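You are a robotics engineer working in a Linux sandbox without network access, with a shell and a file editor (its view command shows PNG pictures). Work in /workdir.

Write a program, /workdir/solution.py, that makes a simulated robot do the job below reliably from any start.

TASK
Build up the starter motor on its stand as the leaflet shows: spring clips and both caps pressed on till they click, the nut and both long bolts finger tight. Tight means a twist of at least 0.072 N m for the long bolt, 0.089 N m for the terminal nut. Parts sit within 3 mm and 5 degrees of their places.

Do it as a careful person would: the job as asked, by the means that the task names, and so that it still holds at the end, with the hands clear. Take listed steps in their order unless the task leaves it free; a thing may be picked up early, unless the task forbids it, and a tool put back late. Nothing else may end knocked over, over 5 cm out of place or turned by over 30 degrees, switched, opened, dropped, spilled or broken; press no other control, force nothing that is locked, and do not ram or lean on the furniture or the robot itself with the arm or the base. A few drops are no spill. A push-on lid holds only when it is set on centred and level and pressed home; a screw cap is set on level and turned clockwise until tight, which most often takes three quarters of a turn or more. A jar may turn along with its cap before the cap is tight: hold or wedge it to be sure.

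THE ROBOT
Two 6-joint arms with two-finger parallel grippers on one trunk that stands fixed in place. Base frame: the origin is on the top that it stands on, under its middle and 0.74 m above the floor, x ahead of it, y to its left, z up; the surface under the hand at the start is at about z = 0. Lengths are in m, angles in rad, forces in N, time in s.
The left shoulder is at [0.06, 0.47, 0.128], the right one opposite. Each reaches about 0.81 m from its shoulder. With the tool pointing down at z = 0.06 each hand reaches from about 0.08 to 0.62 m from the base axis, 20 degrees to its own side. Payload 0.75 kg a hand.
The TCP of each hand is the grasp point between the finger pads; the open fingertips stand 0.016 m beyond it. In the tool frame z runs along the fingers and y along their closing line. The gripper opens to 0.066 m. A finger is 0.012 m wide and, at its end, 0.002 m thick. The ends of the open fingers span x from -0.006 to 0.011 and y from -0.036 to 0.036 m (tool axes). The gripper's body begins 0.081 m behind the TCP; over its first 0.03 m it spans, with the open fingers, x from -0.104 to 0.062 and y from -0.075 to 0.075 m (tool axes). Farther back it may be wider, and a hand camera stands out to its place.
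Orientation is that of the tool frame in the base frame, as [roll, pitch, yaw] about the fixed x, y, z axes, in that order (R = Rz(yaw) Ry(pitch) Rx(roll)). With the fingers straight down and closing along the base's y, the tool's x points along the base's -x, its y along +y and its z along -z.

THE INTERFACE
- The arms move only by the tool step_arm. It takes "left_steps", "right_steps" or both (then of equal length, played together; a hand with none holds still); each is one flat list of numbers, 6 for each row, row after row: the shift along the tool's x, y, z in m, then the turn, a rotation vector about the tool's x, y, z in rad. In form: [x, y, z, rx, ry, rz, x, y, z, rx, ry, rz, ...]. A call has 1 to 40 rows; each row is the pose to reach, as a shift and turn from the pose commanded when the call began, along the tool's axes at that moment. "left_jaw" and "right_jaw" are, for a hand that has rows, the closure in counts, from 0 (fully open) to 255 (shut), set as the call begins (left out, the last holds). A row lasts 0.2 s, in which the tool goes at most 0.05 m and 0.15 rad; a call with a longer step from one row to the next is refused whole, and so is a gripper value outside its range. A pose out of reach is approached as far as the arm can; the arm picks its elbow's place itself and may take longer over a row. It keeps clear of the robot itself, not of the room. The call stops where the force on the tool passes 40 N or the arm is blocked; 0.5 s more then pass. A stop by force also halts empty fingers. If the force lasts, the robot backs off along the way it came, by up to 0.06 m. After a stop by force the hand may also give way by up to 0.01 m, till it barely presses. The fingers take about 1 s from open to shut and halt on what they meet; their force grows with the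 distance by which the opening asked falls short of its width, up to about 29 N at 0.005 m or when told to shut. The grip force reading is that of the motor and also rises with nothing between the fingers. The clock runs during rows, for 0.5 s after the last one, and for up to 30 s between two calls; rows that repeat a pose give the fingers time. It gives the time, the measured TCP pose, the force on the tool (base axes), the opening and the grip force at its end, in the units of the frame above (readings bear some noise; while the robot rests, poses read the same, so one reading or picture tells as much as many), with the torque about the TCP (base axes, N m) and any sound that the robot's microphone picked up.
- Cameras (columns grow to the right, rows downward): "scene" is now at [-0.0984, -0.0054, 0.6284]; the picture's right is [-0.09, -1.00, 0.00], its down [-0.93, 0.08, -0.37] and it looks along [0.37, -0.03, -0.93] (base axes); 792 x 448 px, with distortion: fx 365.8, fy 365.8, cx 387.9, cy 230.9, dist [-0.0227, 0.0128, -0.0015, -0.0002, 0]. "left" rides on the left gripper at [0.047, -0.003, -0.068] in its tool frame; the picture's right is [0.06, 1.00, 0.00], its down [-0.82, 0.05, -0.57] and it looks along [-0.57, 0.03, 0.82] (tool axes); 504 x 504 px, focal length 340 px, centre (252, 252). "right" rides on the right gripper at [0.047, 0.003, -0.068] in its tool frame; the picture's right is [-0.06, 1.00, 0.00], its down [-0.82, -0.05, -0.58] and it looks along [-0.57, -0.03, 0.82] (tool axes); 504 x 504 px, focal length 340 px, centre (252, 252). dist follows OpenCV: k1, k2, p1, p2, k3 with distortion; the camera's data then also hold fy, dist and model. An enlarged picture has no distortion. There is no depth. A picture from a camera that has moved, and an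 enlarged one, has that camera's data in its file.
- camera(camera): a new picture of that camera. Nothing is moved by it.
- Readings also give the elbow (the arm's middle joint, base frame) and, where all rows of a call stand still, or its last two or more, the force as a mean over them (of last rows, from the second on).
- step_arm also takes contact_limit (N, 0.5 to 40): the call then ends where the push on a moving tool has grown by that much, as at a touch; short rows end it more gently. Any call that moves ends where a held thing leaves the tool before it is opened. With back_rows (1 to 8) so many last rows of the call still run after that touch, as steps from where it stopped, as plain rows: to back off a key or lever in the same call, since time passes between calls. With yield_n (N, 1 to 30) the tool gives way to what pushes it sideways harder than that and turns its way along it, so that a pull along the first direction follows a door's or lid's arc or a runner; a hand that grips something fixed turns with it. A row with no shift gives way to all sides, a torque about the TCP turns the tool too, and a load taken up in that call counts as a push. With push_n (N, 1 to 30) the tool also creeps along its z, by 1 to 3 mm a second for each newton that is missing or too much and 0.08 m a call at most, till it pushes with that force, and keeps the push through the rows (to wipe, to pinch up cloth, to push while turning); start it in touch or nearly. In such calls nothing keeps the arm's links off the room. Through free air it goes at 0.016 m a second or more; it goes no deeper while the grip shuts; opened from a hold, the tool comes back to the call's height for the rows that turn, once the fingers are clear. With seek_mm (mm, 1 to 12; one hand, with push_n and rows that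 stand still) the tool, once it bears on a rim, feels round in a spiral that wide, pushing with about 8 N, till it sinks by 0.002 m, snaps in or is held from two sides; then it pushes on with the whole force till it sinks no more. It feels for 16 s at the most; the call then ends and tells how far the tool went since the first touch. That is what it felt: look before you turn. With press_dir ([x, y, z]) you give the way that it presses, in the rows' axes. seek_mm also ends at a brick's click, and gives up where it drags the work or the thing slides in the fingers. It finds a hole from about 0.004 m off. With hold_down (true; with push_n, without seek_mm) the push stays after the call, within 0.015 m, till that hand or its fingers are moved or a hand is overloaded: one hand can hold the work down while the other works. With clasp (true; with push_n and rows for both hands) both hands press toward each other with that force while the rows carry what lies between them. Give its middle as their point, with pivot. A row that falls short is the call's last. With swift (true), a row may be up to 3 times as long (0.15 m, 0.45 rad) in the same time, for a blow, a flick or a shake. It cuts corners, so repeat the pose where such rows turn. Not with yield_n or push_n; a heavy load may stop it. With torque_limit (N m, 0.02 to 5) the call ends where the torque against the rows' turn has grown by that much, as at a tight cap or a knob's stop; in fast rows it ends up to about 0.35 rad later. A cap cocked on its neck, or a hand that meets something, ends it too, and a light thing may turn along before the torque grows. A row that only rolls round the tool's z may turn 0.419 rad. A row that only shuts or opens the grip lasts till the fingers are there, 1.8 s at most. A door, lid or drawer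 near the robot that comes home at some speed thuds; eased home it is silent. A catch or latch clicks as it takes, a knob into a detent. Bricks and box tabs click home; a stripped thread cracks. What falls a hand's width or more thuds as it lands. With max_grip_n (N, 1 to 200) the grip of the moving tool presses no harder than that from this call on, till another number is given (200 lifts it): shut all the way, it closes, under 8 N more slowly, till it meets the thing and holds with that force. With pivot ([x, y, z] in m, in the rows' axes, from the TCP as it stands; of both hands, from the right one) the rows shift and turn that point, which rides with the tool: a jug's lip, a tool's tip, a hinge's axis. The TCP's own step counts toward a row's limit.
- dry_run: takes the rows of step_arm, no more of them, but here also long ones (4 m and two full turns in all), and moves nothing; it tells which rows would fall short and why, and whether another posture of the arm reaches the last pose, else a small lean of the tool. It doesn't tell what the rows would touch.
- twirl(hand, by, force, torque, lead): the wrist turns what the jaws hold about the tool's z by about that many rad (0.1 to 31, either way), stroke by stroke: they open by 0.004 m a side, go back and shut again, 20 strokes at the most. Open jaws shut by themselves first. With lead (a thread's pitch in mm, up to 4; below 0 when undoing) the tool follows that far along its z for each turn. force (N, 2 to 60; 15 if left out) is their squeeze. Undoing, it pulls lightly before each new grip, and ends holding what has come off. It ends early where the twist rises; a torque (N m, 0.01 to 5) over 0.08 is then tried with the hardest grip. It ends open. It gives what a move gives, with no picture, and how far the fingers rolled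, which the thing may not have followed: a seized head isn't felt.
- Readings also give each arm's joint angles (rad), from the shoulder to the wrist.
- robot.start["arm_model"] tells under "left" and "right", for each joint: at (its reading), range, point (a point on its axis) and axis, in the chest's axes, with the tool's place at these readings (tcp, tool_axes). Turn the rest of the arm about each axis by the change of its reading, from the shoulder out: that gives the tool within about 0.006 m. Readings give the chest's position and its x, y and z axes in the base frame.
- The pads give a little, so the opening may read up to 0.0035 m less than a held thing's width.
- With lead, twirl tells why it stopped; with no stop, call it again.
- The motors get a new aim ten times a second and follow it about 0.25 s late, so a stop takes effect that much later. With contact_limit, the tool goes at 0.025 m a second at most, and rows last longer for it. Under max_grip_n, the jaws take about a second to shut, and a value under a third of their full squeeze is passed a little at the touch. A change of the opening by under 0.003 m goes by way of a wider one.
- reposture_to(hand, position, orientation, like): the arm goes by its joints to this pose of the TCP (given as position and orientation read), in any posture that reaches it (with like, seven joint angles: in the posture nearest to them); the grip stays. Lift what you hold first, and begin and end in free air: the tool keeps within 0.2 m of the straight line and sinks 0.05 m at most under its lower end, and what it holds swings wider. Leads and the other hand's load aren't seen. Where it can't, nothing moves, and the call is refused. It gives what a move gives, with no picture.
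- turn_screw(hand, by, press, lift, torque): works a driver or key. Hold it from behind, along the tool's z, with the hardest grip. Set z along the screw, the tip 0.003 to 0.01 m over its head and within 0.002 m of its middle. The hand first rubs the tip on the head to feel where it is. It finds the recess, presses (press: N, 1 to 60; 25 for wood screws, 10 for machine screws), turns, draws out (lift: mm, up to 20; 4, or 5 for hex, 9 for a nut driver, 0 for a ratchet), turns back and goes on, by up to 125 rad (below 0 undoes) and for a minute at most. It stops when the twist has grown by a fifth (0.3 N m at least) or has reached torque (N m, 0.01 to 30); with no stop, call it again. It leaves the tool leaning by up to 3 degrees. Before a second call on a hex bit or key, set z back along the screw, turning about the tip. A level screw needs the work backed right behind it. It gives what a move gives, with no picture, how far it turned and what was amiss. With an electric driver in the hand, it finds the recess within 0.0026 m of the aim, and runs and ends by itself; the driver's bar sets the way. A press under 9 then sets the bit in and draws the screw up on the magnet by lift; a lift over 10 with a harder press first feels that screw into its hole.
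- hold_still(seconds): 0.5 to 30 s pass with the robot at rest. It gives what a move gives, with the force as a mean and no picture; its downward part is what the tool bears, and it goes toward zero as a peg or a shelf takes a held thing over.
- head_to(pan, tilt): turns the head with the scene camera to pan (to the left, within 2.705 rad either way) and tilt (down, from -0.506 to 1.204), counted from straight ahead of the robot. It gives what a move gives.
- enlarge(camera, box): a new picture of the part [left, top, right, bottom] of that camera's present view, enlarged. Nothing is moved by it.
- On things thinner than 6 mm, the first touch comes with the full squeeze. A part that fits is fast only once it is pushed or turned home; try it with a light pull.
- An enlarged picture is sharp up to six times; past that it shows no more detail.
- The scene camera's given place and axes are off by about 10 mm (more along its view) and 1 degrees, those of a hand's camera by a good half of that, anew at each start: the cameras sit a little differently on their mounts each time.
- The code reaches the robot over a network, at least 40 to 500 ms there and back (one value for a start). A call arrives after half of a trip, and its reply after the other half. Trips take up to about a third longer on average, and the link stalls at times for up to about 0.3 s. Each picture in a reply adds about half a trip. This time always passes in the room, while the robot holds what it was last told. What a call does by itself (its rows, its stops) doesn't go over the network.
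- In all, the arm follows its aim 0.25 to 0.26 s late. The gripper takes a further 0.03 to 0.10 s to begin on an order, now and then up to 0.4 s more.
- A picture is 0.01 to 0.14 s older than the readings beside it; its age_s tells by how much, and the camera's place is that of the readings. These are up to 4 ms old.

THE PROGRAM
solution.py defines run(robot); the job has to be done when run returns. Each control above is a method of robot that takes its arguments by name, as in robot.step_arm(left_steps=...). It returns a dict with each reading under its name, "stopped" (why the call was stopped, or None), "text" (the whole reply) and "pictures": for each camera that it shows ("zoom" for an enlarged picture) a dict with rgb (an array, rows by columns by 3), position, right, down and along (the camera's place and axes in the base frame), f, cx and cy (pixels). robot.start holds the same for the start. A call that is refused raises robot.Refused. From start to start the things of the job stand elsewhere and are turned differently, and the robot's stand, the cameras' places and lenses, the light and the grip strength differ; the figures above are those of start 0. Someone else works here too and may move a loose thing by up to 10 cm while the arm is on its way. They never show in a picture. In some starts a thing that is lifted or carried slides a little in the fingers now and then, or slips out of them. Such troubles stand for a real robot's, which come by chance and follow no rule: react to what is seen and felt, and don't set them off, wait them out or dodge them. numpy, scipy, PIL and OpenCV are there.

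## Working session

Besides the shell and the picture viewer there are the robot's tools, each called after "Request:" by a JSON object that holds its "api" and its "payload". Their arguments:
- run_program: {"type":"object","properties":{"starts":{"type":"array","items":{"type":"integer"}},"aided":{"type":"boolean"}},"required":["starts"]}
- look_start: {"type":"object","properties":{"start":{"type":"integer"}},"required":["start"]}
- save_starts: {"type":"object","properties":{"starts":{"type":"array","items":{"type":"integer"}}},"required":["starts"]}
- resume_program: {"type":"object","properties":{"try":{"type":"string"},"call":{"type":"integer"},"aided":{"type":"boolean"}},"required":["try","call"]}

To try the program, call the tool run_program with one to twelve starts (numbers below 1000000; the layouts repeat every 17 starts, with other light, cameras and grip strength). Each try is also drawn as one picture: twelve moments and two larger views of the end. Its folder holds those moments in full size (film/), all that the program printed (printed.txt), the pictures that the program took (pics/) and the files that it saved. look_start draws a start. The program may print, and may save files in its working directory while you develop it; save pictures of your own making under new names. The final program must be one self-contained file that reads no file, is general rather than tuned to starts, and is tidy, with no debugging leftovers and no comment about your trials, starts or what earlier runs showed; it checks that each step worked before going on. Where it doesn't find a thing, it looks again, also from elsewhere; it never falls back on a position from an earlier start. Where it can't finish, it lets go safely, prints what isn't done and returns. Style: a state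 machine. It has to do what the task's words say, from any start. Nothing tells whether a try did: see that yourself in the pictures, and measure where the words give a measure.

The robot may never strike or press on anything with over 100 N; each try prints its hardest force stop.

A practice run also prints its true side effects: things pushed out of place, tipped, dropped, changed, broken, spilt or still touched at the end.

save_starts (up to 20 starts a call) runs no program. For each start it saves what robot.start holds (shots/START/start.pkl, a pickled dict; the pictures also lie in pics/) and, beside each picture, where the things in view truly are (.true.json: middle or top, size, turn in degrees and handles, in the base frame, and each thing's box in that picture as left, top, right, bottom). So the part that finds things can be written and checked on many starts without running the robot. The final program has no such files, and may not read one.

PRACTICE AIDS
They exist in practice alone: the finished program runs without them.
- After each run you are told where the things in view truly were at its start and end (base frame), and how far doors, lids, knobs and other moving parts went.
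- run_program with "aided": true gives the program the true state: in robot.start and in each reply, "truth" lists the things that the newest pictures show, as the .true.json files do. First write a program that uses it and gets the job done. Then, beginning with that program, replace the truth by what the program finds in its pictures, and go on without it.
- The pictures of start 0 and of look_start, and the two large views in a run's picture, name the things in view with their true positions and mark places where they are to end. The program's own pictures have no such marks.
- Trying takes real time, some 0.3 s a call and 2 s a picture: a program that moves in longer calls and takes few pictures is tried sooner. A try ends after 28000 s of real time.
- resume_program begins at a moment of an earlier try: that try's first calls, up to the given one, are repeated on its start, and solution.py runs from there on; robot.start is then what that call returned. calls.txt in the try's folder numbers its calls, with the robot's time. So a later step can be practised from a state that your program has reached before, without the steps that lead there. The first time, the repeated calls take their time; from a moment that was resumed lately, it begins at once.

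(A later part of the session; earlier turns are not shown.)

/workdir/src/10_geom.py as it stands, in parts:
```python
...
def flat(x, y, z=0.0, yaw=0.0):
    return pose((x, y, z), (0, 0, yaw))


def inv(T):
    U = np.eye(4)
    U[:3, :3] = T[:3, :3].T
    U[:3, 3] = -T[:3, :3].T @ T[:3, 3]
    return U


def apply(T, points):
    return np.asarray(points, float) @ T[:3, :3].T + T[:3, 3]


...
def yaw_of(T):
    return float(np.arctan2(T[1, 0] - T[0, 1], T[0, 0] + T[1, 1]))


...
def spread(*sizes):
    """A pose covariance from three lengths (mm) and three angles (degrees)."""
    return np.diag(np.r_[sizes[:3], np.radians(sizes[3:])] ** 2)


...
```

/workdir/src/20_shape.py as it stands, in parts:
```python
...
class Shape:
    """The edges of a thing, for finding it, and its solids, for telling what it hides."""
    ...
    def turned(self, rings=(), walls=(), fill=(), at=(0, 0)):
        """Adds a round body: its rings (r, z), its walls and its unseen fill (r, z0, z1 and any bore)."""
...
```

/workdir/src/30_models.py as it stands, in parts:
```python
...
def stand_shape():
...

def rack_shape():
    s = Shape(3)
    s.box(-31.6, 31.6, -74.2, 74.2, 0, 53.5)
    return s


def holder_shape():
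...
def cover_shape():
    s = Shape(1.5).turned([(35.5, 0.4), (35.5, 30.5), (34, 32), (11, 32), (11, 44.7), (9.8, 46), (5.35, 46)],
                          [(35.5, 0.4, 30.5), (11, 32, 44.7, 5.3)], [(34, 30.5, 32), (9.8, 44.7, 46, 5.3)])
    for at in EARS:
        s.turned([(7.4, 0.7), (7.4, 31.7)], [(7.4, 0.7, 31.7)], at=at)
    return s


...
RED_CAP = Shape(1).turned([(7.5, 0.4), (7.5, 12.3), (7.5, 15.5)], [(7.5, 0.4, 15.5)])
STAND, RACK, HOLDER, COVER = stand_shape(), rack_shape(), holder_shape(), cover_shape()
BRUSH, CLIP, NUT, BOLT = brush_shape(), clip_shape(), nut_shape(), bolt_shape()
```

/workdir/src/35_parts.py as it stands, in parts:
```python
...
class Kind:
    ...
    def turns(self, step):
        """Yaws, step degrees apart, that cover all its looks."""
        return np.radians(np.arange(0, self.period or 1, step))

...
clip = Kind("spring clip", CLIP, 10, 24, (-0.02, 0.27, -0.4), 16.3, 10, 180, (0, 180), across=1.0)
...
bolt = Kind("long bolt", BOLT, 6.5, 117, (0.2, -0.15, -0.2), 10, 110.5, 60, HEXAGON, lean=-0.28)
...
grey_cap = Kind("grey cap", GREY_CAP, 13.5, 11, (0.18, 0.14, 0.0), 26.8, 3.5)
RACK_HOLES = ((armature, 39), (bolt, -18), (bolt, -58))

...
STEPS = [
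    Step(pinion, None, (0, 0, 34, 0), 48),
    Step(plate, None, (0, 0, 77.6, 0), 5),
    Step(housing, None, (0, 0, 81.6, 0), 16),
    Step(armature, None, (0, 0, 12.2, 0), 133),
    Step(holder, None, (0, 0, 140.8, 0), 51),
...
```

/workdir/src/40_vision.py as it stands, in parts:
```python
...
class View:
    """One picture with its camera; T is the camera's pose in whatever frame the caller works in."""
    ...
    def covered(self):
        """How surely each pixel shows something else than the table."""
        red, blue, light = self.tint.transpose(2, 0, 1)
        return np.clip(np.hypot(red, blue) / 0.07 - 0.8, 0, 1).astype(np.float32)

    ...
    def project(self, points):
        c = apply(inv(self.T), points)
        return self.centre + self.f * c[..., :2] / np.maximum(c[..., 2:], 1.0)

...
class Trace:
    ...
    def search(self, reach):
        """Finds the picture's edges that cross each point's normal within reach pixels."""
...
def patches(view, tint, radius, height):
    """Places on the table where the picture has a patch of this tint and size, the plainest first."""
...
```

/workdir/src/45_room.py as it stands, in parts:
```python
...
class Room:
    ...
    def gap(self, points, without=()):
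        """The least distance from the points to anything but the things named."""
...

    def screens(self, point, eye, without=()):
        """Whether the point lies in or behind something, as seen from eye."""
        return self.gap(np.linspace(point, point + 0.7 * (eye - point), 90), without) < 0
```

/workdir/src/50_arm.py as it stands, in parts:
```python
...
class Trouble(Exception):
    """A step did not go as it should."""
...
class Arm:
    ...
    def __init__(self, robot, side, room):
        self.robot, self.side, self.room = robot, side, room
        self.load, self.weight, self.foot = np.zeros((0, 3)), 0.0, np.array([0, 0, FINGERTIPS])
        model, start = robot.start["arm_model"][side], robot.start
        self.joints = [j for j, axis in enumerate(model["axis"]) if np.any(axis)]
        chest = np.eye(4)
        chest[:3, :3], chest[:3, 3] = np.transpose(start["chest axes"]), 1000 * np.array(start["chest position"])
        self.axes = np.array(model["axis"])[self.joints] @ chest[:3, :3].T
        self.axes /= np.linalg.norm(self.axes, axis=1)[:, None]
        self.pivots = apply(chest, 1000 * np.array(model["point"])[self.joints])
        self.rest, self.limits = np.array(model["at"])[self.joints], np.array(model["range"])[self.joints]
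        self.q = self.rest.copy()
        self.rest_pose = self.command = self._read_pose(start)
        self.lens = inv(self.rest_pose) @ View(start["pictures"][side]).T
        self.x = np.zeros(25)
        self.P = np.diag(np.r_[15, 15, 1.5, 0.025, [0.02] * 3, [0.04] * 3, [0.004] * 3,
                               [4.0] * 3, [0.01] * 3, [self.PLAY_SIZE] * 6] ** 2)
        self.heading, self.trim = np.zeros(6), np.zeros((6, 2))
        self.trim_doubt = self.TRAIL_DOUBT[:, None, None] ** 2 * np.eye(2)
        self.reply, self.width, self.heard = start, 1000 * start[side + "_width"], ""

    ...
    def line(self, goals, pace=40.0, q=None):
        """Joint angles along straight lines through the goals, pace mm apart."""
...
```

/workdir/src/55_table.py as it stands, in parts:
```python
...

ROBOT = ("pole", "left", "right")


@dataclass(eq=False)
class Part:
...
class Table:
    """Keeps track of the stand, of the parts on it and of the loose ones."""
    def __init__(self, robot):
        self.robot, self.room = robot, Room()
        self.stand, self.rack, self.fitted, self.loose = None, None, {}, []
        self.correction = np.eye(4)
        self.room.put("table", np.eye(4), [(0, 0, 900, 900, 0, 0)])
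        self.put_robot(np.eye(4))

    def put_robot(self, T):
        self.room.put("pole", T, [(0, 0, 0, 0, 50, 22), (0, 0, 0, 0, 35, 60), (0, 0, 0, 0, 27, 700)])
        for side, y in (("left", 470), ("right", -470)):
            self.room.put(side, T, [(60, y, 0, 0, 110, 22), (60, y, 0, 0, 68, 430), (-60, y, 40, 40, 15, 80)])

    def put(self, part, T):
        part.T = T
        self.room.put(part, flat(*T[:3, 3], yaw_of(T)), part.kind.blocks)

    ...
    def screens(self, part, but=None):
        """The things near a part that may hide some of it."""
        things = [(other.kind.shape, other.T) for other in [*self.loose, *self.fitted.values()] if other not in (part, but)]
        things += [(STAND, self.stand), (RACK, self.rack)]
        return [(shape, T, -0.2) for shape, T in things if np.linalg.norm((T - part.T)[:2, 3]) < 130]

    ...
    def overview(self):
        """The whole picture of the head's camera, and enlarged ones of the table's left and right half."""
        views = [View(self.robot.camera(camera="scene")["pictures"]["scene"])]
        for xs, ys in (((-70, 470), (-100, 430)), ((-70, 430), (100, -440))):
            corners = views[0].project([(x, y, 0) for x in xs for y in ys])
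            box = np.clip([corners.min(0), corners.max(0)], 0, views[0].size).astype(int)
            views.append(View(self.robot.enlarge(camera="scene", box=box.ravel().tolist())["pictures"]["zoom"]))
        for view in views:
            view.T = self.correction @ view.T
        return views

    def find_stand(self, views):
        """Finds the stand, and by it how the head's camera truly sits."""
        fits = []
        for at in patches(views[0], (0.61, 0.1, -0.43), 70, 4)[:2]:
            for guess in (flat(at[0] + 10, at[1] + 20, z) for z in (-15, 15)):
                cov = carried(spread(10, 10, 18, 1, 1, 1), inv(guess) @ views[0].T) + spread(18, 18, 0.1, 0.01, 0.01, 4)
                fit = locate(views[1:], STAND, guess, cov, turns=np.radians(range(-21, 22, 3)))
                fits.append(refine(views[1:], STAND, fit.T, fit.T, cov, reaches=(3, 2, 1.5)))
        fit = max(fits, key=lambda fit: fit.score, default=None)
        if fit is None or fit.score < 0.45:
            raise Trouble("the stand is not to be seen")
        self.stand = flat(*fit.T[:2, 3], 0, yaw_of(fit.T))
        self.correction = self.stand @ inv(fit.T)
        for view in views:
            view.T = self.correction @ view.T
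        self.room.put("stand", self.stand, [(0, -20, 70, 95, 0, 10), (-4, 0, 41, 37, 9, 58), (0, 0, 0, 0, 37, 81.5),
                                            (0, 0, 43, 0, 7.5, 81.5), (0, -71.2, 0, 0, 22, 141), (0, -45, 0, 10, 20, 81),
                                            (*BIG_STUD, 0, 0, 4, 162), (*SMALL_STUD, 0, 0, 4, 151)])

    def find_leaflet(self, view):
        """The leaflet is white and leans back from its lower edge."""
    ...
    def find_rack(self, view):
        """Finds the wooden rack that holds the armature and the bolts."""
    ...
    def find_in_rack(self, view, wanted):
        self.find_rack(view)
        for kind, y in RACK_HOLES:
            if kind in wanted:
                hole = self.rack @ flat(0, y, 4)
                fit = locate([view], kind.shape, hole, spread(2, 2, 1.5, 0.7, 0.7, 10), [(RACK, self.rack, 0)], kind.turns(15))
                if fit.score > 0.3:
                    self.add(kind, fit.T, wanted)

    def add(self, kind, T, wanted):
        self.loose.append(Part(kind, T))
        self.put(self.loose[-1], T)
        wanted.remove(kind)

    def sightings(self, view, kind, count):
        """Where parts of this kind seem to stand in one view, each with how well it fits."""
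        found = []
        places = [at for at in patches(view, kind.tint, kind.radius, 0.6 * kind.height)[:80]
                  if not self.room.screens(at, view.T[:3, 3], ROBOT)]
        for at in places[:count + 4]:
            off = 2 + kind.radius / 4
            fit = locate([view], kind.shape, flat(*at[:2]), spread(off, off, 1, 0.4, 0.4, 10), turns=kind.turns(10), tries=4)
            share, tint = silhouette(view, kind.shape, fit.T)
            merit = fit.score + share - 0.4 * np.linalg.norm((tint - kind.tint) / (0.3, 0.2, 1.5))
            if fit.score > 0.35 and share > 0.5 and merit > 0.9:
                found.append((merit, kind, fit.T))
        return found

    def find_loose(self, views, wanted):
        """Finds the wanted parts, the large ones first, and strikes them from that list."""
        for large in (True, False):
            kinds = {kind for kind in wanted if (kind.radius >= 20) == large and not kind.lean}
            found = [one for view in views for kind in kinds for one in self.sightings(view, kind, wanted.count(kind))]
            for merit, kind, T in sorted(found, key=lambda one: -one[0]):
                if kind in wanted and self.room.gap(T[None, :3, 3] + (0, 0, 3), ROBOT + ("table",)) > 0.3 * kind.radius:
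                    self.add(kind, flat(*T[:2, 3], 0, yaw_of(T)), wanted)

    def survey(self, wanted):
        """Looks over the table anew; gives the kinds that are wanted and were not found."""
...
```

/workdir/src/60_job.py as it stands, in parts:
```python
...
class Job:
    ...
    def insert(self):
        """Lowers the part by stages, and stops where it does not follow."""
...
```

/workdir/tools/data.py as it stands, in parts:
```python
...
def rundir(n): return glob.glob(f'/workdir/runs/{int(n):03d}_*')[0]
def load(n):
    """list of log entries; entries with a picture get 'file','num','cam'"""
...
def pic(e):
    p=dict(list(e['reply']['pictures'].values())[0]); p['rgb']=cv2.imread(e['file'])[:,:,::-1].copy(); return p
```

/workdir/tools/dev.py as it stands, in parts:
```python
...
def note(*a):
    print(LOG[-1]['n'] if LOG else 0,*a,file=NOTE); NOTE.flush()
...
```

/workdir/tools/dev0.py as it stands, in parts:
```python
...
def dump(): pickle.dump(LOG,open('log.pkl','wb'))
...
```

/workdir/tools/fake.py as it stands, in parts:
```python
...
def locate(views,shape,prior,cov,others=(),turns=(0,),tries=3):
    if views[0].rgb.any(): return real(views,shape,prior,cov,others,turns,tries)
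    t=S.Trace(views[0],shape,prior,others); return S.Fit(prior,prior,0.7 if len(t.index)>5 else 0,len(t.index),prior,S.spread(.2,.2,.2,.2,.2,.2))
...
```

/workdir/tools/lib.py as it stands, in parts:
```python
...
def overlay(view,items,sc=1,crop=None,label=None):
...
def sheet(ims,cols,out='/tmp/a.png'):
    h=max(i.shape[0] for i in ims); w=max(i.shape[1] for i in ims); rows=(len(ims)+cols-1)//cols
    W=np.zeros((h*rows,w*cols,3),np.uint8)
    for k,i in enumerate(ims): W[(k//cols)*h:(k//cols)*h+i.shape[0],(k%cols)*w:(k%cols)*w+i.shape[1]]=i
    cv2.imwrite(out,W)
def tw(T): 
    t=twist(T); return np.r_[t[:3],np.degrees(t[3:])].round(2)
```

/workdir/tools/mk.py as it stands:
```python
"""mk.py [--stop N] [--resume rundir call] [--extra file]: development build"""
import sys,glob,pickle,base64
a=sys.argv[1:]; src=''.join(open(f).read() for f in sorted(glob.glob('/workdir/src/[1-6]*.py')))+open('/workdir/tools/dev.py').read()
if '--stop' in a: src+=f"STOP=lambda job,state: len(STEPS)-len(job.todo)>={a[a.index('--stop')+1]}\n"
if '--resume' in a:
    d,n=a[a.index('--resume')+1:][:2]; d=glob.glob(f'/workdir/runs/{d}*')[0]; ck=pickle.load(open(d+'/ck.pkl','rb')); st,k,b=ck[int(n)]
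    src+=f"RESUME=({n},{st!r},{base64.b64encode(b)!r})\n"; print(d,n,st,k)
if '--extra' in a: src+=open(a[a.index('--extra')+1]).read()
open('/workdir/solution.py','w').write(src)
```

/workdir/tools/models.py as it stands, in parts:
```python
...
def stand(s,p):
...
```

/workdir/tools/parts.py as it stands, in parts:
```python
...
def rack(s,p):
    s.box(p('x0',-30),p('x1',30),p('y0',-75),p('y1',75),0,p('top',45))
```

View /tmp/a.png

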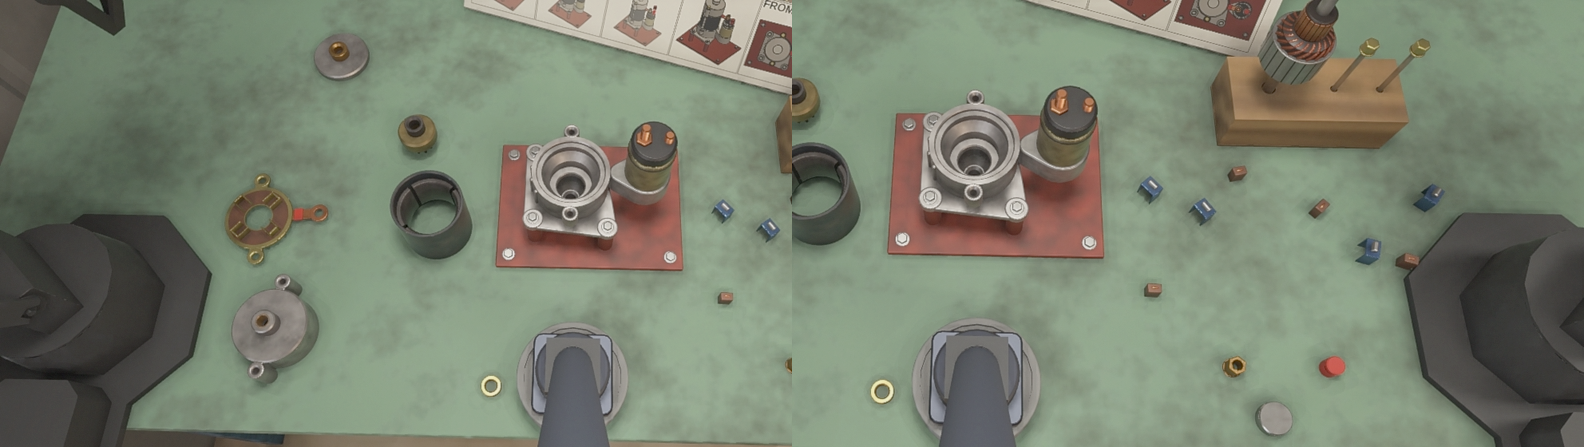

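```bash
cd /workdir && cat tools/data.py; cat > /tmp/g.py <<'E'
import sys; sys.path.insert(0,'/workdir/tools')
from lib import *
import json
log=lambda *a:None
np.set_printoptions(precision=1,suppress=True,linewidth=200)
class R:
    def __init__(s,N): s.pics=[pic(e) for e in load(f'/workdir/runs/011_start{N}') if 'file' in e]; s.k=0
    def camera(s,camera,name='scene'): s.k+=1; return dict(pictures={name:s.pics[(s.k-1)%3]})
    def enlarge(s,camera,box): return s.camera(camera,'zoom')
out={}
for N in (1,2,3,5,7,9,11,13):
    t=Table(R(N)); t.survey([s.kind for s in STEPS])
    th=json.load(open(f'/workdir/shots/{N}/pics/000_scene.true.json'))['things']
    A=np.array([p.T[:2,3] for p in t.loose]); B=np.array([x['centre'][:2] for x in th])*1e3
    W=flat(185.5,5)@inv(flat(*t.stand[:2,3]))
    for _ in range(3):
        a=apply(W,np.c_[A,0*A[:,0]])[:,:2]; D=np.linalg.norm(a[:,None]-B,axis=2); i=D.argmin(0); ok=D.min(0)<12
        p,q=A[i[ok]],B[ok]; pc,qc=p-p.mean(0),q-q.mean(0); an=np.arctan2((pc[:,0]*qc[:,1]-pc[:,1]*qc[:,0]).sum(),(pc*qc).sum())
        W=flat(*q.mean(0),0,an)@flat(*-p.mean(0))
    res=apply(W,np.c_[p,0*p[:,0]])[:,:2]-q
    print(N,ok.sum(),'stand',(W@t.stand)[:2,3],np.degrees(yaw_of(W@t.stand)).round(1),'W',tw(W),'res',np.abs(res).max(0))
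    out[N]=(W,t.correction)
pickle.dump(out,open('/tmp/W.pkl','wb'))
E
python /tmp/g.py
```

```text
import pickle,glob,json,os,numpy as np,cv2
np.set_printoptions(precision=4,suppress=True,linewidth=200)
def rundir(n): return glob.glob(f'/workdir/runs/{int(n):03d}_*')[0]
def load(n):
    """list of log entries; entries with a picture get 'file','num','cam'"""
    d=n if isinstance(n,str) else rundir(n)
    L=pickle.load(open(d+'/log.pkl','rb'))
    fs=sorted([f for f in glob.glob(d+'/pics/*.png') if not os.path.basename(f).startswith('000')],key=lambda f:int(os.path.basename(f).split('_')[0]))
    E=[e for e in L if e['call'] in('camera','enlarge')]
    if len(E)!=len(fs): print('mismatch',len(E),len(fs))
    for e,f in zip(E[::-1],fs[::-1]):
        e['file']=f; e['num']=int(os.path.basename(f).split('_')[0]); e['cam']=e['args']['camera']
    return L
def pic(e):
    p=dict(list(e['reply']['pictures'].values())[0]); p['rgb']=cv2.imread(e['file'])[:,:,::-1].copy(); return p
1 15 stand [185.3   5.3] 0.1 W [ 4.2 10.2  0.   0.   0.   1.5] res [2.1 1.9]
2 15 stand [185.    5.2] -0.0 W [-10.7  -8.1   0.    0.    0.   -0.4] res [3.  3.3]
3 15 stand [185.5   5.2] 0.1 W [ -3.7 -16.4   0.    0.    0.    0.2] res [2.6 1.9]
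5 15 stand [185.4   5.3] 0.1 W [-7.9  8.7  0.   0.   0.   1.7] res [2.2 1.7]
7 15 stand [185.5   5.1] 0.1 W [-9.6  7.9  0.   0.   0.   0.4] res [2.8 2.5]
9 15 stand [185.3   5.1] 0.0 W [-1.4  7.5  0.   0.   0.  -0.3] res [3.  1.5]
11 15 stand [185.1   5.1] 0.1 W [ 1.6 12.7  0.   0.   0.  -1.2] res [2.3 1.8]
13 15 stand [185.    5.1] -0.0 W [ 5.7 -3.5  0.   0.   0.  -0.3] res [3.1 2.1]
```

```bash
cd /workdir && cat > /tmp/g2.py <<'E'
import sys; sys.path.insert(0,'/workdir/tools')
from lib import *
np.set_printoptions(precision=1,suppress=True,linewidth=200)
Wd=pickle.load(open('/tmp/W.pkl','rb'))
ims=[]
for N in (1,):
    P=[pic(e) for e in load(f'/workdir/runs/011_start{N}') if 'file' in e]; W,C=Wd[N]
    V=[View(p) for p in P]
    for v in V: v.T=W@C@v.T
    print(V[0].T[:3,3])
    # orthographic re-projection on a level
    for v,(cx,cy),z in ((V[1],(60,440),8),(V[2],(0,0),10),(V[2],(60,-440),8)):
        s=2.0; n=260
        X,Y=np.meshgrid(cx+(n/2*s-np.arange(n*s))/s,cy+(n/2*s-np.arange(n*s))/s,indexing='ij')
        px=v.project(np.dstack([X,Y,0*X+z]).reshape(-1,3)).reshape(X.shape+(2,)).astype(np.float32)
        im=cv2.remap(v.rgb[:,:,::-1].copy(),px,None,cv2.INTER_CUBIC); im=(255*(im/255.)**0.6).astype(np.uint8)
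        for g in range(-120,121,20):
            k=int((n/2-g)*s); im[k,::4]=(0,255,255); im[::4,k]=(0,255,255); cv2.putText(im,str(cx+g),(0,k),0,0.35,(255,255,255)); cv2.putText(im,str(cy+g),(k-10,10),0,0.35,(255,255,255))
        ims.append(im)
sheet(ims,3)
E
python /tmp/g2.py
```

```text
[-93.2   2.  627.4]
```

View /tmp/a.png

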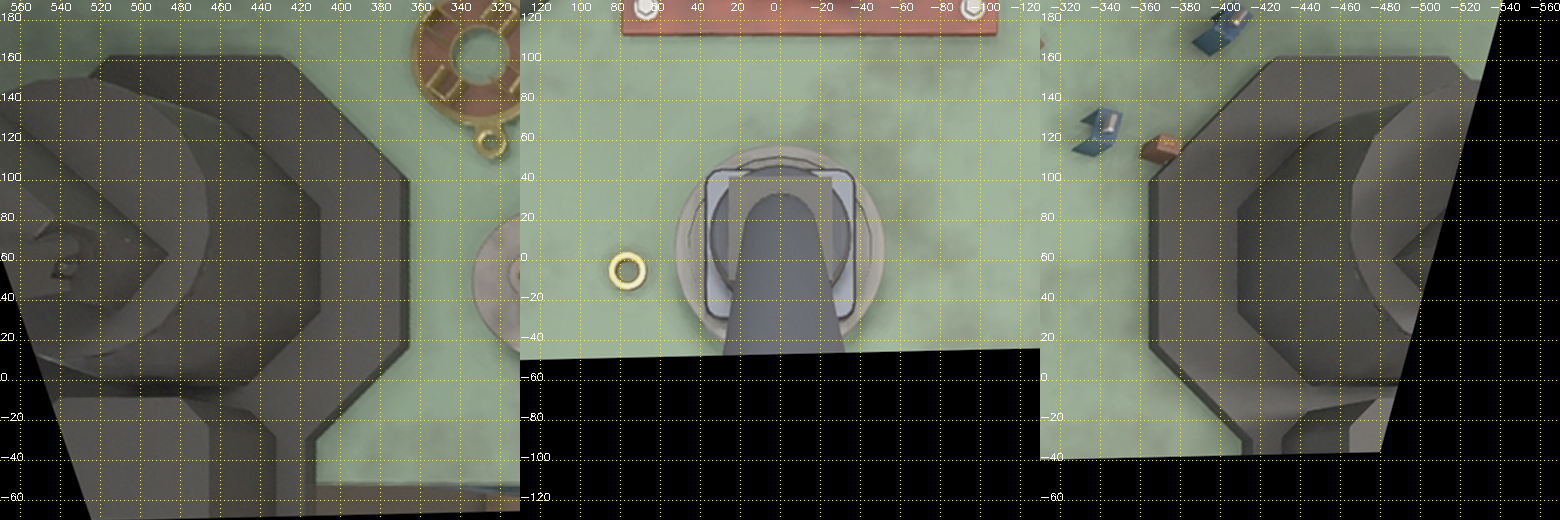

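```bash
cd /workdir && ls runs/015_start3/film | head -20; python - <<'E'
import cv2,glob,numpy as np
f=sorted(glob.glob('/workdir/runs/015_start3/film/*'))
im=cv2.imread(f[3]); print(im.shape); cv2.imwrite('/tmp/a.png',(255*(im/255.)**0.7).astype(np.uint8))
E
```

```text
00_0s.png
01_5s.png
02_7s.png
03_7s.png
04_24s.png
05_31s.png
06_36s.png
07_42s.png
08_50s.png
09_50s.png
10_56s.png
11_57s.png
(400, 640, 3)
```

View /tmp/a.png

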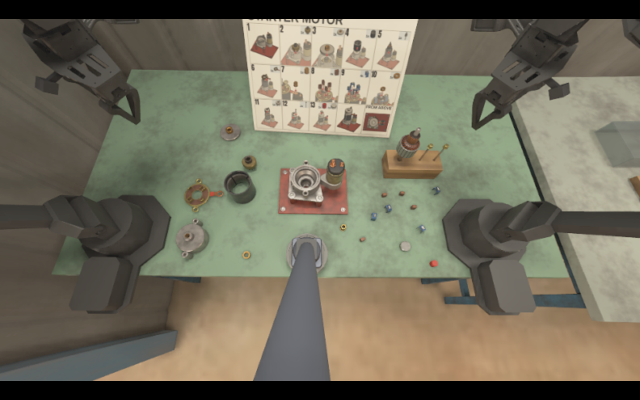

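```bash
cd /workdir && cat > /tmp/g2.py <<'E'
import sys; sys.path.insert(0,'/workdir/tools')
from lib import *
np.set_printoptions(precision=1,suppress=True,linewidth=200)
Wd=pickle.load(open('/tmp/W.pkl','rb'))
c={'pole':[], 'base':[]}
for r in ('010_start0','015_start0','015_start1','015_start2','019_start1','016_start1','008_start0'):
    d=glob.glob(f'/workdir/runs/{r}*')[0]
    for e in load(d):
        if e.get('cam') in('left','right') and e['call']=='camera':
            p=list(e['reply']['pictures'].values())[0]; T=np.eye(4); T[:3,:3]=np.c_[p['right'],p['down'],p['along']]; T[:3,3]=np.array(p['position'])*1e3
            for nm,pt in (('pole',(0,0,40)),('base',(60,470,80)),('base',(60,-470,80))):
                q=apply(inv(T),pt)
                if q[2]>50 and abs(q[0])/q[2]<0.62 and abs(q[1])/q[2]<0.62: c[nm].append((round(q[2]),r,e['n'],round(T[2,3]),e['file']))
for k in c: print(k,sorted(c[k])[:6])
ims=[(255*(cv2.imread(x[-1])/255.)**0.6).astype(np.uint8) for x in sorted(c['pole'])[:2]+sorted(c['base'])[:1]]
sheet(ims,3)
E
python /tmp/g2.py
```

```text
mismatch 58 59
mismatch 18 19
pole [(143, '008_start0', 257, 119, '/workdir/runs/008_start0/pics/293_left.png'), (175, '008_start0', 263, 162, '/workdir/runs/008_start0/pics/300_left.png'), (177, '015_start2', 231, 98, '/workdir/runs/015_start2/pics/267_right.png'), (179, '015_start2', 75, 180, '/workdir/runs/015_start2/pics/093_left.png'), (184, '015_start2', 225, 105, '/workdir/runs/015_start2/pics/261_right.png'), (205, '008_start0', 260, 218, '/workdir/runs/008_start0/pics/296_left.png')]
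base [(302, '008_start0', 269, 241, '/workdir/runs/008_start0/pics/306_left.png'), (404, '016_start1', 293, 267, '/workdir/runs/016_start1/pics/333_right.png'), (449, '019_start1', 328, 271, '/workdir/runs/019_start1/pics/372_right.png'), (457, '015_start1', 161, 219, '/workdir/runs/015_start1/pics/189_right.png'), (463, '015_start0', 150, 226, '/workdir/runs/015_start0/pics/177_right.png'), (470, '015_start1', 235, 312, '/workdir/runs/015_start1/pics/271_right.png')]
```

View /tmp/a.png

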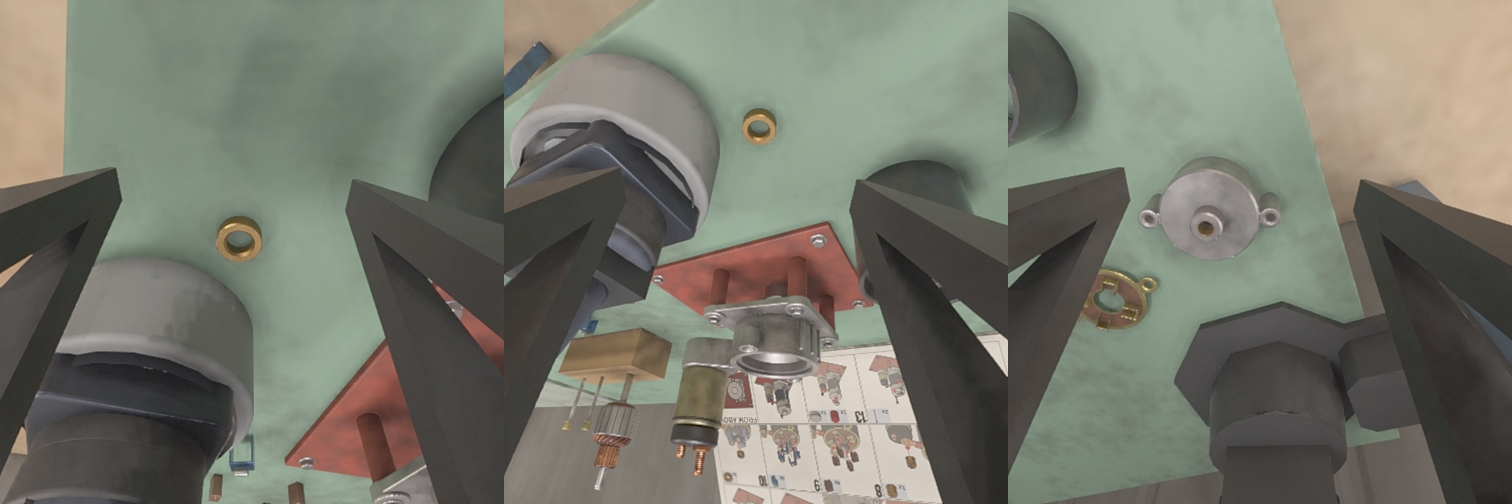

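```bash
cd /workdir && python - <<'E'
import re
p='src/30_models.py'; s=open(p).read()
s=s.replace('''def rack_shape():''','''def feet_shape():
    """The robot's own feet: that of the head's pole, and the plates under the arms."""
    s = Shape(3).turned([(49.3, 42)], fill=[(19, 42, 600)])
    for side in (1, -1):
        rim = [(x, side * y, 7) for x, y in ((162, 500), (162, 428), (102, 368), (18, 368), (-20, 406))]
        for a, b in zip(rim, rim[1:]):
            s.line(a, b)
    return s


def rack_shape():''')
s=s.replace("STAND, RACK, HOLDER, COVER = stand_shape(), rack_shape(), holder_shape(), cover_shape()","STAND, FEET, RACK, HOLDER, COVER = stand_shape(), feet_shape(), rack_shape(), holder_shape(), cover_shape()")
open(p,'w').write(s)
E
cat > /tmp/g2.py <<'E'
import sys; sys.path.insert(0,'/workdir/tools')
from lib import *
np.set_printoptions(precision=1,suppress=True,linewidth=200)
Wd=pickle.load(open('/tmp/W.pkl','rb'))
ims=[]
for N in Wd:
    P=[pic(e) for e in load(f'/workdir/runs/011_start{N}') if 'file' in e]; W,C=Wd[N]
    V=[View(p) for p in P]
    for v in V: v.T=C@v.T
    cov=spread(12,12,1,0.2,0.2,1.2)
    fit=locate(V[1:],FEET,np.eye(4),cov,turns=np.radians(np.arange(-3,3.1,1)),tries=5)
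    print(N,round(fit.score,2),fit.count,tw(W@fit.T),tw(W))
    if N==1: ims=[overlay(v,[(FEET,fit.T)]) for v in V[1:]]
sheet(ims,2)
E
python /tmp/g2.py
```

```text
1 0.64 350 [-0.3  0.3  3.   0.  -0.1 -0.1] [ 4.2 10.2  0.   0.   0.   1.5]
2 0.64 362 [-0.4  0.1  2.6  0.1 -0.2 -0. ] [-10.7  -8.1   0.    0.    0.   -0.4]
3 0.64 362 [-0.7  0.3  4.1  0.1  0.  -0.1] [ -3.7 -16.4   0.    0.    0.    0.2]
5 0.64 360 [-0.7 -0.1  0.1 -0.5  0.1 -0. ] [-7.9  8.7  0.   0.   0.   1.7]
7 0.61 362 [-0.1  0.1  2.9 -0.1  0.  -0.1] [-9.6  7.9  0.   0.   0.   0.4]
9 0.69 360 [-0.4  0.1  3.1  0.1 -0.2  0. ] [-1.4  7.5  0.   0.   0.  -0.3]
11 0.64 360 [-0.4  0.   2.9  0.1 -0.1 -0. ] [ 1.6 12.7  0.   0.   0.  -1.2]
13 0.62 347 [-0.2  0.1  2.2  0.  -0.1 -0.1] [ 5.7 -3.5  0.   0.   0.  -0.3]
```

```bash
cd /workdir && python - <<'E'
p='src/30_models.py'; s=open(p).read()
s=s.replace("[(49.3, 42)], fill=[(19, 42, 600)]","[(49.3, 44)], fill=[(19, 44, 600)]").replace("(x, side * y, 7)","(x, side * y, 10)")
open(p,'w').write(s)
p='src/55_table.py'; s=open(p).read()
a=s.index("        self.put_robot(np.eye(4))"); b=s.index("    def put(self, part, T):")
s=s[:a]+'''        self.room.put("pole", np.eye(4), [(0, 0, 0, 0, 50, 47), (0, 0, 27, 27, 8, 64), (0, 0, 0, 0, 33, 100),
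                                          (0, 0, 23, 23, 0, 120), (0, 0, 0, 0, 22, 700)])
        for side, y in (("left", 470), ("right", -470)):
            self.room.put(side, flat(60, y), [(0, 0, 0, 0, 106, 9), (0, 0, 0, 0, 66, 80), (0, 0, 0, 0, 42, 430), (-120, 0, 40, 40, 15, 80)])

'''+s[b:]
s=s.replace('''        """Finds the stand, and by it how the head's camera truly sits."""''','''        """Finds the stand, and by it and the robot's own feet how the head's camera truly sits."""''')
s=s.replace('''        self.stand = flat(*fit.T[:2, 3], 0, yaw_of(fit.T))
        self.correction = self.stand @ inv(fit.T)
        for view in views:
            view.T = self.correction @ view.T
''','''        stand = flat(*fit.T[:2, 3], 0, yaw_of(fit.T))
        self.correct(views, stand @ inv(fit.T))
        feet = locate(views[1:], FEET, np.eye(4), spread(12, 12, 1, 0.2, 0.2, 1.2), turns=np.radians(range(-3, 4)), tries=5)
        if feet.score < 0.3:
            raise Trouble("the robot's feet are not to be seen")
        shift = inv(flat(*feet.T[:2, 3], 0, yaw_of(feet.T)))
        self.correct(views, shift)
        self.stand = shift @ stand
''')
s=s.replace('''    def find_stand(self, views):''','''    def correct(self, views, T):
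        self.correction = T @ self.correction
        for view in views:
            view.T = T @ view.T

    def find_stand(self, views):''')
open(p,'w').write(s)
p='src/50_arm.py'; s=open(p).read()
s=s.replace("np.r_[15, 15, 1.5, 0.025, [0.02] * 3","np.r_[2.5, 2.5, 1.5, 0.005, [0.02] * 3")
open(p,'w').write(s)
E
python tools/mk.py; cat > tools/fakes.sh <<'E'
#!/bin/bash
cd /workdir; printf "%s\n" "$@" | xargs -P2 -I{} sh -c 'python tools/fake.py {} > /tmp/f{}.txt 2>&1'
for n in "$@"; do echo "$n: $(tail -n 2 /tmp/f$n.txt | paste -sd' ')"; grep -h "CHOOSE\|grips\|trouble" /tmp/fake$n/note.txt | cut -c1-100 | paste -sd' ' | sed 's/[0-9]* \[/\n[/g' | grep -v "grips 1[23]\.[0-9] [0-9.]* [0-9.]* $" | grep grips\\\|trouble; done
E
chmod +x tools/fakes.sh; tools/fakes.sh 1 2 3 5 7 9 11 13
```

```text
1: The motor is built up. 543 calls 64 s
[349s] CHOOSE brush 231   grips 2.9 22.9 18 
[376s] CHOOSE brush 249   grips 5.0 11.5 28 
[492s] CHOOSE spring clip 325   grips 9.2 22.9 36.3 
[527s] CHOOSE thrust collar 346   grips 9.4 22.9 39 
2: The motor is built up. 510 calls 61 s
[81s] CHOOSE field housing 60   trouble the field housing is not to be seen 
[346s] CHOOSE brush 230   grips 7.1 22.9 18 
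3: The motor is built up. 509 calls 62 s
[405s] CHOOSE spring clip 277   grips 3.1 22.9 36.3 
5: Not done: armature, brush holder, terminal nut, brush, brush, brush, brush, spring clip, spring clip, spring clip, spring clip, thrust collar, end cover, long bolt, long bolt, red cap, grey cap 186 calls 90 s
[105s] CHOOSE armature 79   trouble the armature is not to be seen 88   grips -5.0 0.0 13 119   trouble the armature is no longer in the hand 
[178s] CHOOSE armature 132   trouble the armature is not to be seen 
[185s] CHOOSE armature 140   trouble the armature is not to be seen 
[192s] CHOOSE armature 148   trouble the armature is not to be seen 
[199s] CHOOSE armature 156   trouble the armature is not to be seen 
[206s] CHOOSE armature 164   trouble the armature is not to be seen 
[212s] CHOOSE armature 172   trouble the armature is not to be seen 
[219s] CHOOSE armature 180   trouble the armature is not to be seen
7: The motor is built up. 520 calls 72 s
[268s] CHOOSE brush 186   grips 2.0 0.0 28 
[297s] CHOOSE brush 204   grips 11.1 11.5 28 
[453s] CHOOSE spring clip 299   grips 8.1 22.9 36.3 
[483s] CHOOSE spring clip 318   grips 11.0 11.5 36.3 
9: The motor is built up. 549 calls 68 s
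[416s] CHOOSE brush 257   grips 11.8 0.0 28 
[507s] CHOOSE spring clip 313   grips 6.2 22.9 26.3 
11: The motor is built up. 540 calls 64 s
[296s] CHOOSE brush 204   grips -1.8 11.5 28 
[326s] CHOOSE brush 222   grips 9.2 11.5 18 
[435s] CHOOSE spring clip 296   grips 11.5 11.5 36.3 
[463s] CHOOSE spring clip 315   grips 7.2 22.9 36.3 
13: The motor is built up. 539 calls 62 s
[343s] CHOOSE brush 226   grips 8.6 0.0 18 
[515s] CHOOSE thrust collar 340   grips 9.4 22.9 39 
```

```bash
cd /workdir && grep -h "survey\|trouble" /tmp/fake2/note.txt /tmp/fake5/note.txt | cut -c1-160 | head -8; cat > /tmp/g.py <<'E'
import sys; sys.path.insert(0,'/workdir/tools')
from lib import *
import json
log=lambda *a:None
np.set_printoptions(precision=1,suppress=True,linewidth=200)
class R:
    def __init__(s,N): s.pics=[pic(e) for e in load(f'/workdir/runs/011_start{N}') if 'file' in e]; s.k=0
    def camera(s,camera,name='scene'): s.k+=1; return dict(pictures={name:s.pics[(s.k-1)%3]})
    def enlarge(s,camera,box): return s.camera(camera,'zoom')
ims=[]
for N,k in ((2,1),(5,2)):
    t=Table(R(N)); print([x.name for x in t.survey([s.kind for s in STEPS])]); V=t.overview()
    ims.append(overlay(V[k],[(RACK,t.rack)]+[(p.kind.shape,p.T) for p in t.loose]))
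    print(t.rack[:2,3],np.degrees(yaw_of(t.rack)))
sheet(ims,2)
E
python /tmp/g.py
```

```text
8   survey ['field housing']
60   trouble the field housing is not to be seen
8   survey ['armature']
79   trouble the armature is not to be seen
119   trouble the armature is no longer in the hand
132   survey ['armature']
132   trouble the armature is not to be seen
140   survey ['armature']
['field housing']
[ 255.  -291.6] -0.6914517667633211
['armature']
[ 259.7 -294.5] -0.26130456356712767
```

View /tmp/a.png

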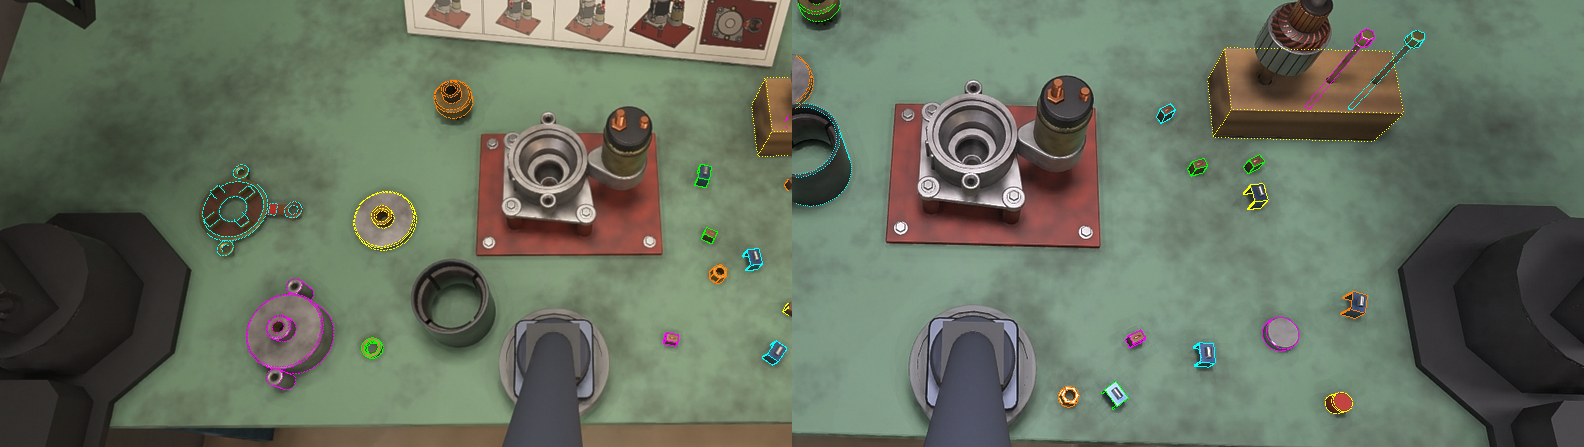

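```bash
cd /workdir && cat > /tmp/g.py <<'E'
import sys; sys.path.insert(0,'/workdir/tools')
from lib import *
import json
log=lambda *a:None
np.set_printoptions(precision=2,suppress=True,linewidth=200)
class R:
    def __init__(s,N): s.pics=[pic(e) for e in load(f'/workdir/runs/011_start{N}') if 'file' in e]; s.k=0
    def camera(s,camera,name='scene'): s.k+=1; return dict(pictures={name:s.pics[(s.k-1)%3]})
    def enlarge(s,camera,box): return s.camera(camera,'zoom')
for N in (1,2,3,5,7,9,11,13):
    t=Table(R(N)); V=t.overview(); t.find_stand(V); t.find_rack(V[2]); o=[]
    for kind,y in RACK_HOLES:
        hole=t.rack@flat(0,y,4); fit=locate([V[2]],kind.shape,hole,spread(2,2,1.5,.7,.7,10),[(RACK,t.rack,0)],kind.turns(15)); o.append((round(fit.score,2),fit.count,tw(inv(hole)@fit.T)[:3]))
    fit=locate([V[2]],BOLT,t.rack@flat(0,5,4),spread(2,2,1.5,.7,.7,10),[(RACK,t.rack,0)],bolt.turns(15))
    print(N,o,'none',round(fit.score,2))
    th=json.load(open(f'/workdir/shots/{N}/pics/000_scene.true.json'))['things']
    for kind in (housing,):
        c=[np.array(x['centre'][:2])*1e3 for x in th if kind.name in x['name']][0]; view=V[1]
        places=[at for at in patches(view,kind.tint,kind.radius,.6*kind.height)[:80] if not t.room.screens(at,view.T[:3,3],ROBOT)]
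        print('   housing',[round(np.linalg.norm(a[:2]-c)) for a in places[:6]],[(round(m,2),round(np.linalg.norm(T[:2,3]-c))) for m,k,T in t.sightings(view,kind,1)])
E
python /tmp/g.py
```

```text
1 [(0.51, 286, array([2.6 , 0.53, 0.51])), (0.66, 156, array([ 1.51,  1.42, -0.49])), (0.68, 155, array([ 1.47,  1.54, -0.38]))] none 0.29
   housing [305, 295, 183, 204, 20, 217] [(np.float64(1.45), 0)]
2 [(0.51, 189, array([ 3.77, -0.77,  0.75])), (0.68, 156, array([ 1.34,  1.7 , -0.56])), (0.67, 155, array([ 1.25,  1.84, -0.39]))] none 0.28
   housing [358, 309, 157, 106, 569, 27] []
3 [(0.43, 229, array([3.49, 0.65, 0.8 ])), (0.73, 156, array([ 1.85,  1.31, -0.34])), (0.72, 155, array([ 1.59,  1.58, -0.18]))] none 0.32
   housing [269, 264, 8, 180, 247, 416] [(np.float64(1.51), 1)]
5 [(0.29, 285, array([-2.77,  4.18, -1.61])), (0.74, 156, array([ 1.43,  1.55, -0.23])), (0.72, 156, array([ 1.43,  1.54, -0.27]))] none 0.3
   housing [297, 348, 304, 40, 447, 231] [(np.float64(1.3), 1)]
7 [(0.48, 190, array([ 3.92, -0.11,  0.56])), (0.76, 156, array([1.37, 1.83, 0.12])), (0.76, 156, array([1.36, 1.87, 0.08]))] none 0.32
   housing [294, 284, 231, 188, 14, 270] [(np.float64(1.47), 0)]
9 [(0.48, 234, array([3.48, 0.83, 1.12])), (0.75, 156, array([ 1.12,  1.82, -0.27])), (0.74, 156, array([ 1.16,  1.86, -0.4 ]))] none 0.31
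   housing [296, 301, 179, 241, 440, 16] []
11 [(0.38, 227, array([3.42, 0.61, 0.57])), (0.67, 156, array([ 1.37,  1.53, -0.39])), (0.68, 155, array([ 1.31,  1.5 , -0.59]))] none 0.26
   housing [304, 288, 178, 204, 22, 459] [(np.float64(1.36), 1)]
13 [(0.46, 232, array([ 3.62, -0.11,  0.69])), (0.65, 156, array([ 1.39,  1.54, -0.47])), (0.64, 156, array([ 1.41,  1.56, -0.52]))] none 0.3
   housing [297, 275, 136, 199, 21, 206] [(np.float64(1.43), 1)]
```

```bash
cd /workdir && python - <<'E'
p='src/55_table.py'; s=open(p).read()
s=s.replace('''ROBOT = ("pole", "left", "right")


''','')
s=s.replace('''        self.room.put("pole", np.eye(4), [(0, 0, 0, 0, 50, 47), (0, 0, 27, 27, 8, 64), (0, 0, 0, 0, 33, 100),
                                          (0, 0, 23, 23, 0, 120), (0, 0, 0, 0, 22, 700)])
''','''        self.room.put("pole", np.eye(4), [(0, 0, 0, 0, 50, 47), (0, 0, 27, 27, 8, 64), (0, 0, 0, 0, 33, 100), (0, 0, 23, 23, 0, 120),
                                          *((0.36 * (150 - z), 0, 0, 0, 23, z) for z in range(150, 600, 30))])
''')
s=s.replace("if not self.room.screens(at, view.T[:3, 3], ROBOT)]","if not self.room.screens(at, view.T[:3, 3])]")
s=s.replace('''self.room.gap(T[None, :3, 3] + (0, 0, 3), ROBOT + ("table",))''','''self.room.gap(T[None, :3, 3] + (0, 0, 3), ("table",))''')
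s=s.replace('''        for kind, y in RACK_HOLES:
            if kind in wanted:
                hole = self.rack @ flat(0, y, 4)
                fit = locate([view], kind.shape, hole, spread(2, 2, 1.5, 0.7, 0.7, 10), [(RACK, self.rack, 0)], kind.turns(15))
                if fit.score > 0.3:
                    self.add(kind, fit.T, wanted)
''','''        for kind, at, least in RACK_HOLES:
            if kind in wanted:
                hole = self.rack @ flat(*at)
                fit = locate([view], kind.shape, hole, spread(1.5, 1.5, 1, 0.5, 0.5, 10), [(RACK, self.rack, 0)], kind.turns(15), tries=6)
                if fit.score > least:
                    self.add(kind, fit.T, wanted)
''')
s=s.replace("((-70, 430), (100, -440))","((-70, 480), (100, -440))")
open(p,'w').write(s)
p='src/35_parts.py'; s=open(p).read()
s=s.replace("RACK_HOLES = ((armature, 39), (bolt, -18), (bolt, -58))","RACK_HOLES = ((armature, (3, 39.7, 4), 0.25), (bolt, (2, -16.2, 4), 0.45), (bolt, (2, -56.2, 4), 0.45))    # with the least score")
open(p,'w').write(s)
p='src/40_vision.py'; s=open(p).read()
s=s.replace("return np.clip(np.hypot(red, blue) / 0.07 - 0.8, 0, 1).astype(np.float32)","return np.clip(np.maximum(np.hypot(red, blue) / 0.07 - 0.8, -light / 0.15 - 3.3), 0, 1).astype(np.float32)")
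open(p,'w').write(s)
p='src/45_room.py'; s=open(p).read()
s=s.replace('''    def screens(self, point, eye, without=()):''','''    def screens(self, point, eye):''').replace("0.7 * (eye - point), 90), without) < 0","0.6 * (eye - point), 80)) < 0")
open(p,'w').write(s)
E
cat > tools/surv.py <<'E'
"""survey check on stored pictures: surv.py rundir..."""
import sys; sys.path.insert(0,'/workdir/tools')
from lib import *
import json,re
log=lambda *a:None
class R:
    def __init__(s,d): s.pics=[pic(e) for e in load(d) if 'file' in e and e['cam']=='scene'][:3]; s.k=0
    def camera(s,camera,name='scene'): s.k+=1; return dict(pictures={name:s.pics[(s.k-1)%3]})
    def enlarge(s,camera,box): return s.camera(camera,'zoom')
real=Table.sightings; M={}
def sightings(self,view,kind,count):
    f=real(self,view,kind,count); M.setdefault(kind,[]).extend(f); return f
Table.sightings=sightings
for a in sys.argv[1:]:
  for d in sorted(glob.glob(f'/workdir/runs/{a}*')):
    M.clear(); t=Table(R(d)); miss=t.survey([s.kind for s in STEPS]); N=int(re.search(r'start(\d+)',d)[1])%17
    th=json.load(open(f'/workdir/shots/{N}/pics/000_scene.true.json'))['things']
    err=[(round(min(np.linalg.norm(np.array(x['centre'][:2])*1e3-p.T[:2,3]) for p in t.loose if p.kind.name in x['name']),1),x['name']) for x in th if any(p.kind.name in x['name'] for p in t.loose)]
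    good=[];bad=[]
    for p in t.loose:
        ms=[m for m,k,T in M.get(p.kind,[]) if np.linalg.norm((T-p.T)[:2,3])<4]
        if ms: good.append((round(max(ms),2),p.kind.name))
    for k,f in M.items():
        bad+=[(round(m,2),k.name,[p.kind.name for p in t.loose if np.linalg.norm((T-p.T)[:2,3])<20]) for m,k,T in f if not any(p.kind is k and np.linalg.norm((T-p.T)[:2,3])<4 for p in t.loose)]
    print(d[-12:],'miss',[k.name for k in miss],'err',max(err),'weak',[(float(a),b) for a,b in sorted(good)[:2]],'false',[(float(a),b,c) for a,b,c in sorted(bad)[::-1][:2]])
E
python tools/surv.py 011
```

```text
s/011_start1 miss [] err (np.float64(19.1), 'strapped brush holder') weak [(1.08, 'brush'), (1.11, 'thrust collar')] false [(1.25, 'thrust collar', ['terminal nut']), (0.95, 'brush', ['terminal nut'])]
/011_start11 miss [] err (np.float64(18.6), 'strapped brush holder') weak [(1.28, 'spring clip'), (1.34, 'terminal nut')] false [(0.93, 'field housing', [])]
/011_start13 miss [] err (np.float64(18.5), 'strapped brush holder') weak [(1.08, 'thrust collar'), (1.29, 'terminal nut')] false [(1.06, 'thrust collar', ['terminal nut'])]
s/011_start2 miss [] err (np.float64(22.4), 'strapped brush holder') weak [(1.29, 'field housing'), (1.31, 'terminal nut')] false [(1.15, 'thrust collar', ['terminal nut']), (1.13, 'thrust collar', ['terminal nut'])]
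s/011_start3 miss [] err (np.float64(18.9), 'strapped brush holder') weak [(1.27, 'spring clip'), (1.33, 'spring clip')] false [(1.06, 'thrust collar', ['terminal nut']), (0.99, 'thrust collar', ['terminal nut'])]
s/011_start5 miss [] err (np.float64(19.0), 'strapped brush holder') weak [(1.16, 'terminal nut'), (1.23, 'spring clip')] false [(1.09, 'end cover', ['centre plate'])]
s/011_start7 miss [] err (np.float64(19.0), 'strapped brush holder') weak [(1.05, 'spring clip'), (1.32, 'spring clip')] false [(1.07, 'thrust collar', ['terminal nut'])]
s/011_start9 miss [] err (np.float64(18.6), 'strapped brush holder') weak [(1.27, 'spring clip'), (1.35, 'terminal nut')] false [(1.09, 'thrust collar', ['terminal nut']), (1.03, 'thrust collar', ['terminal nut'])]
```

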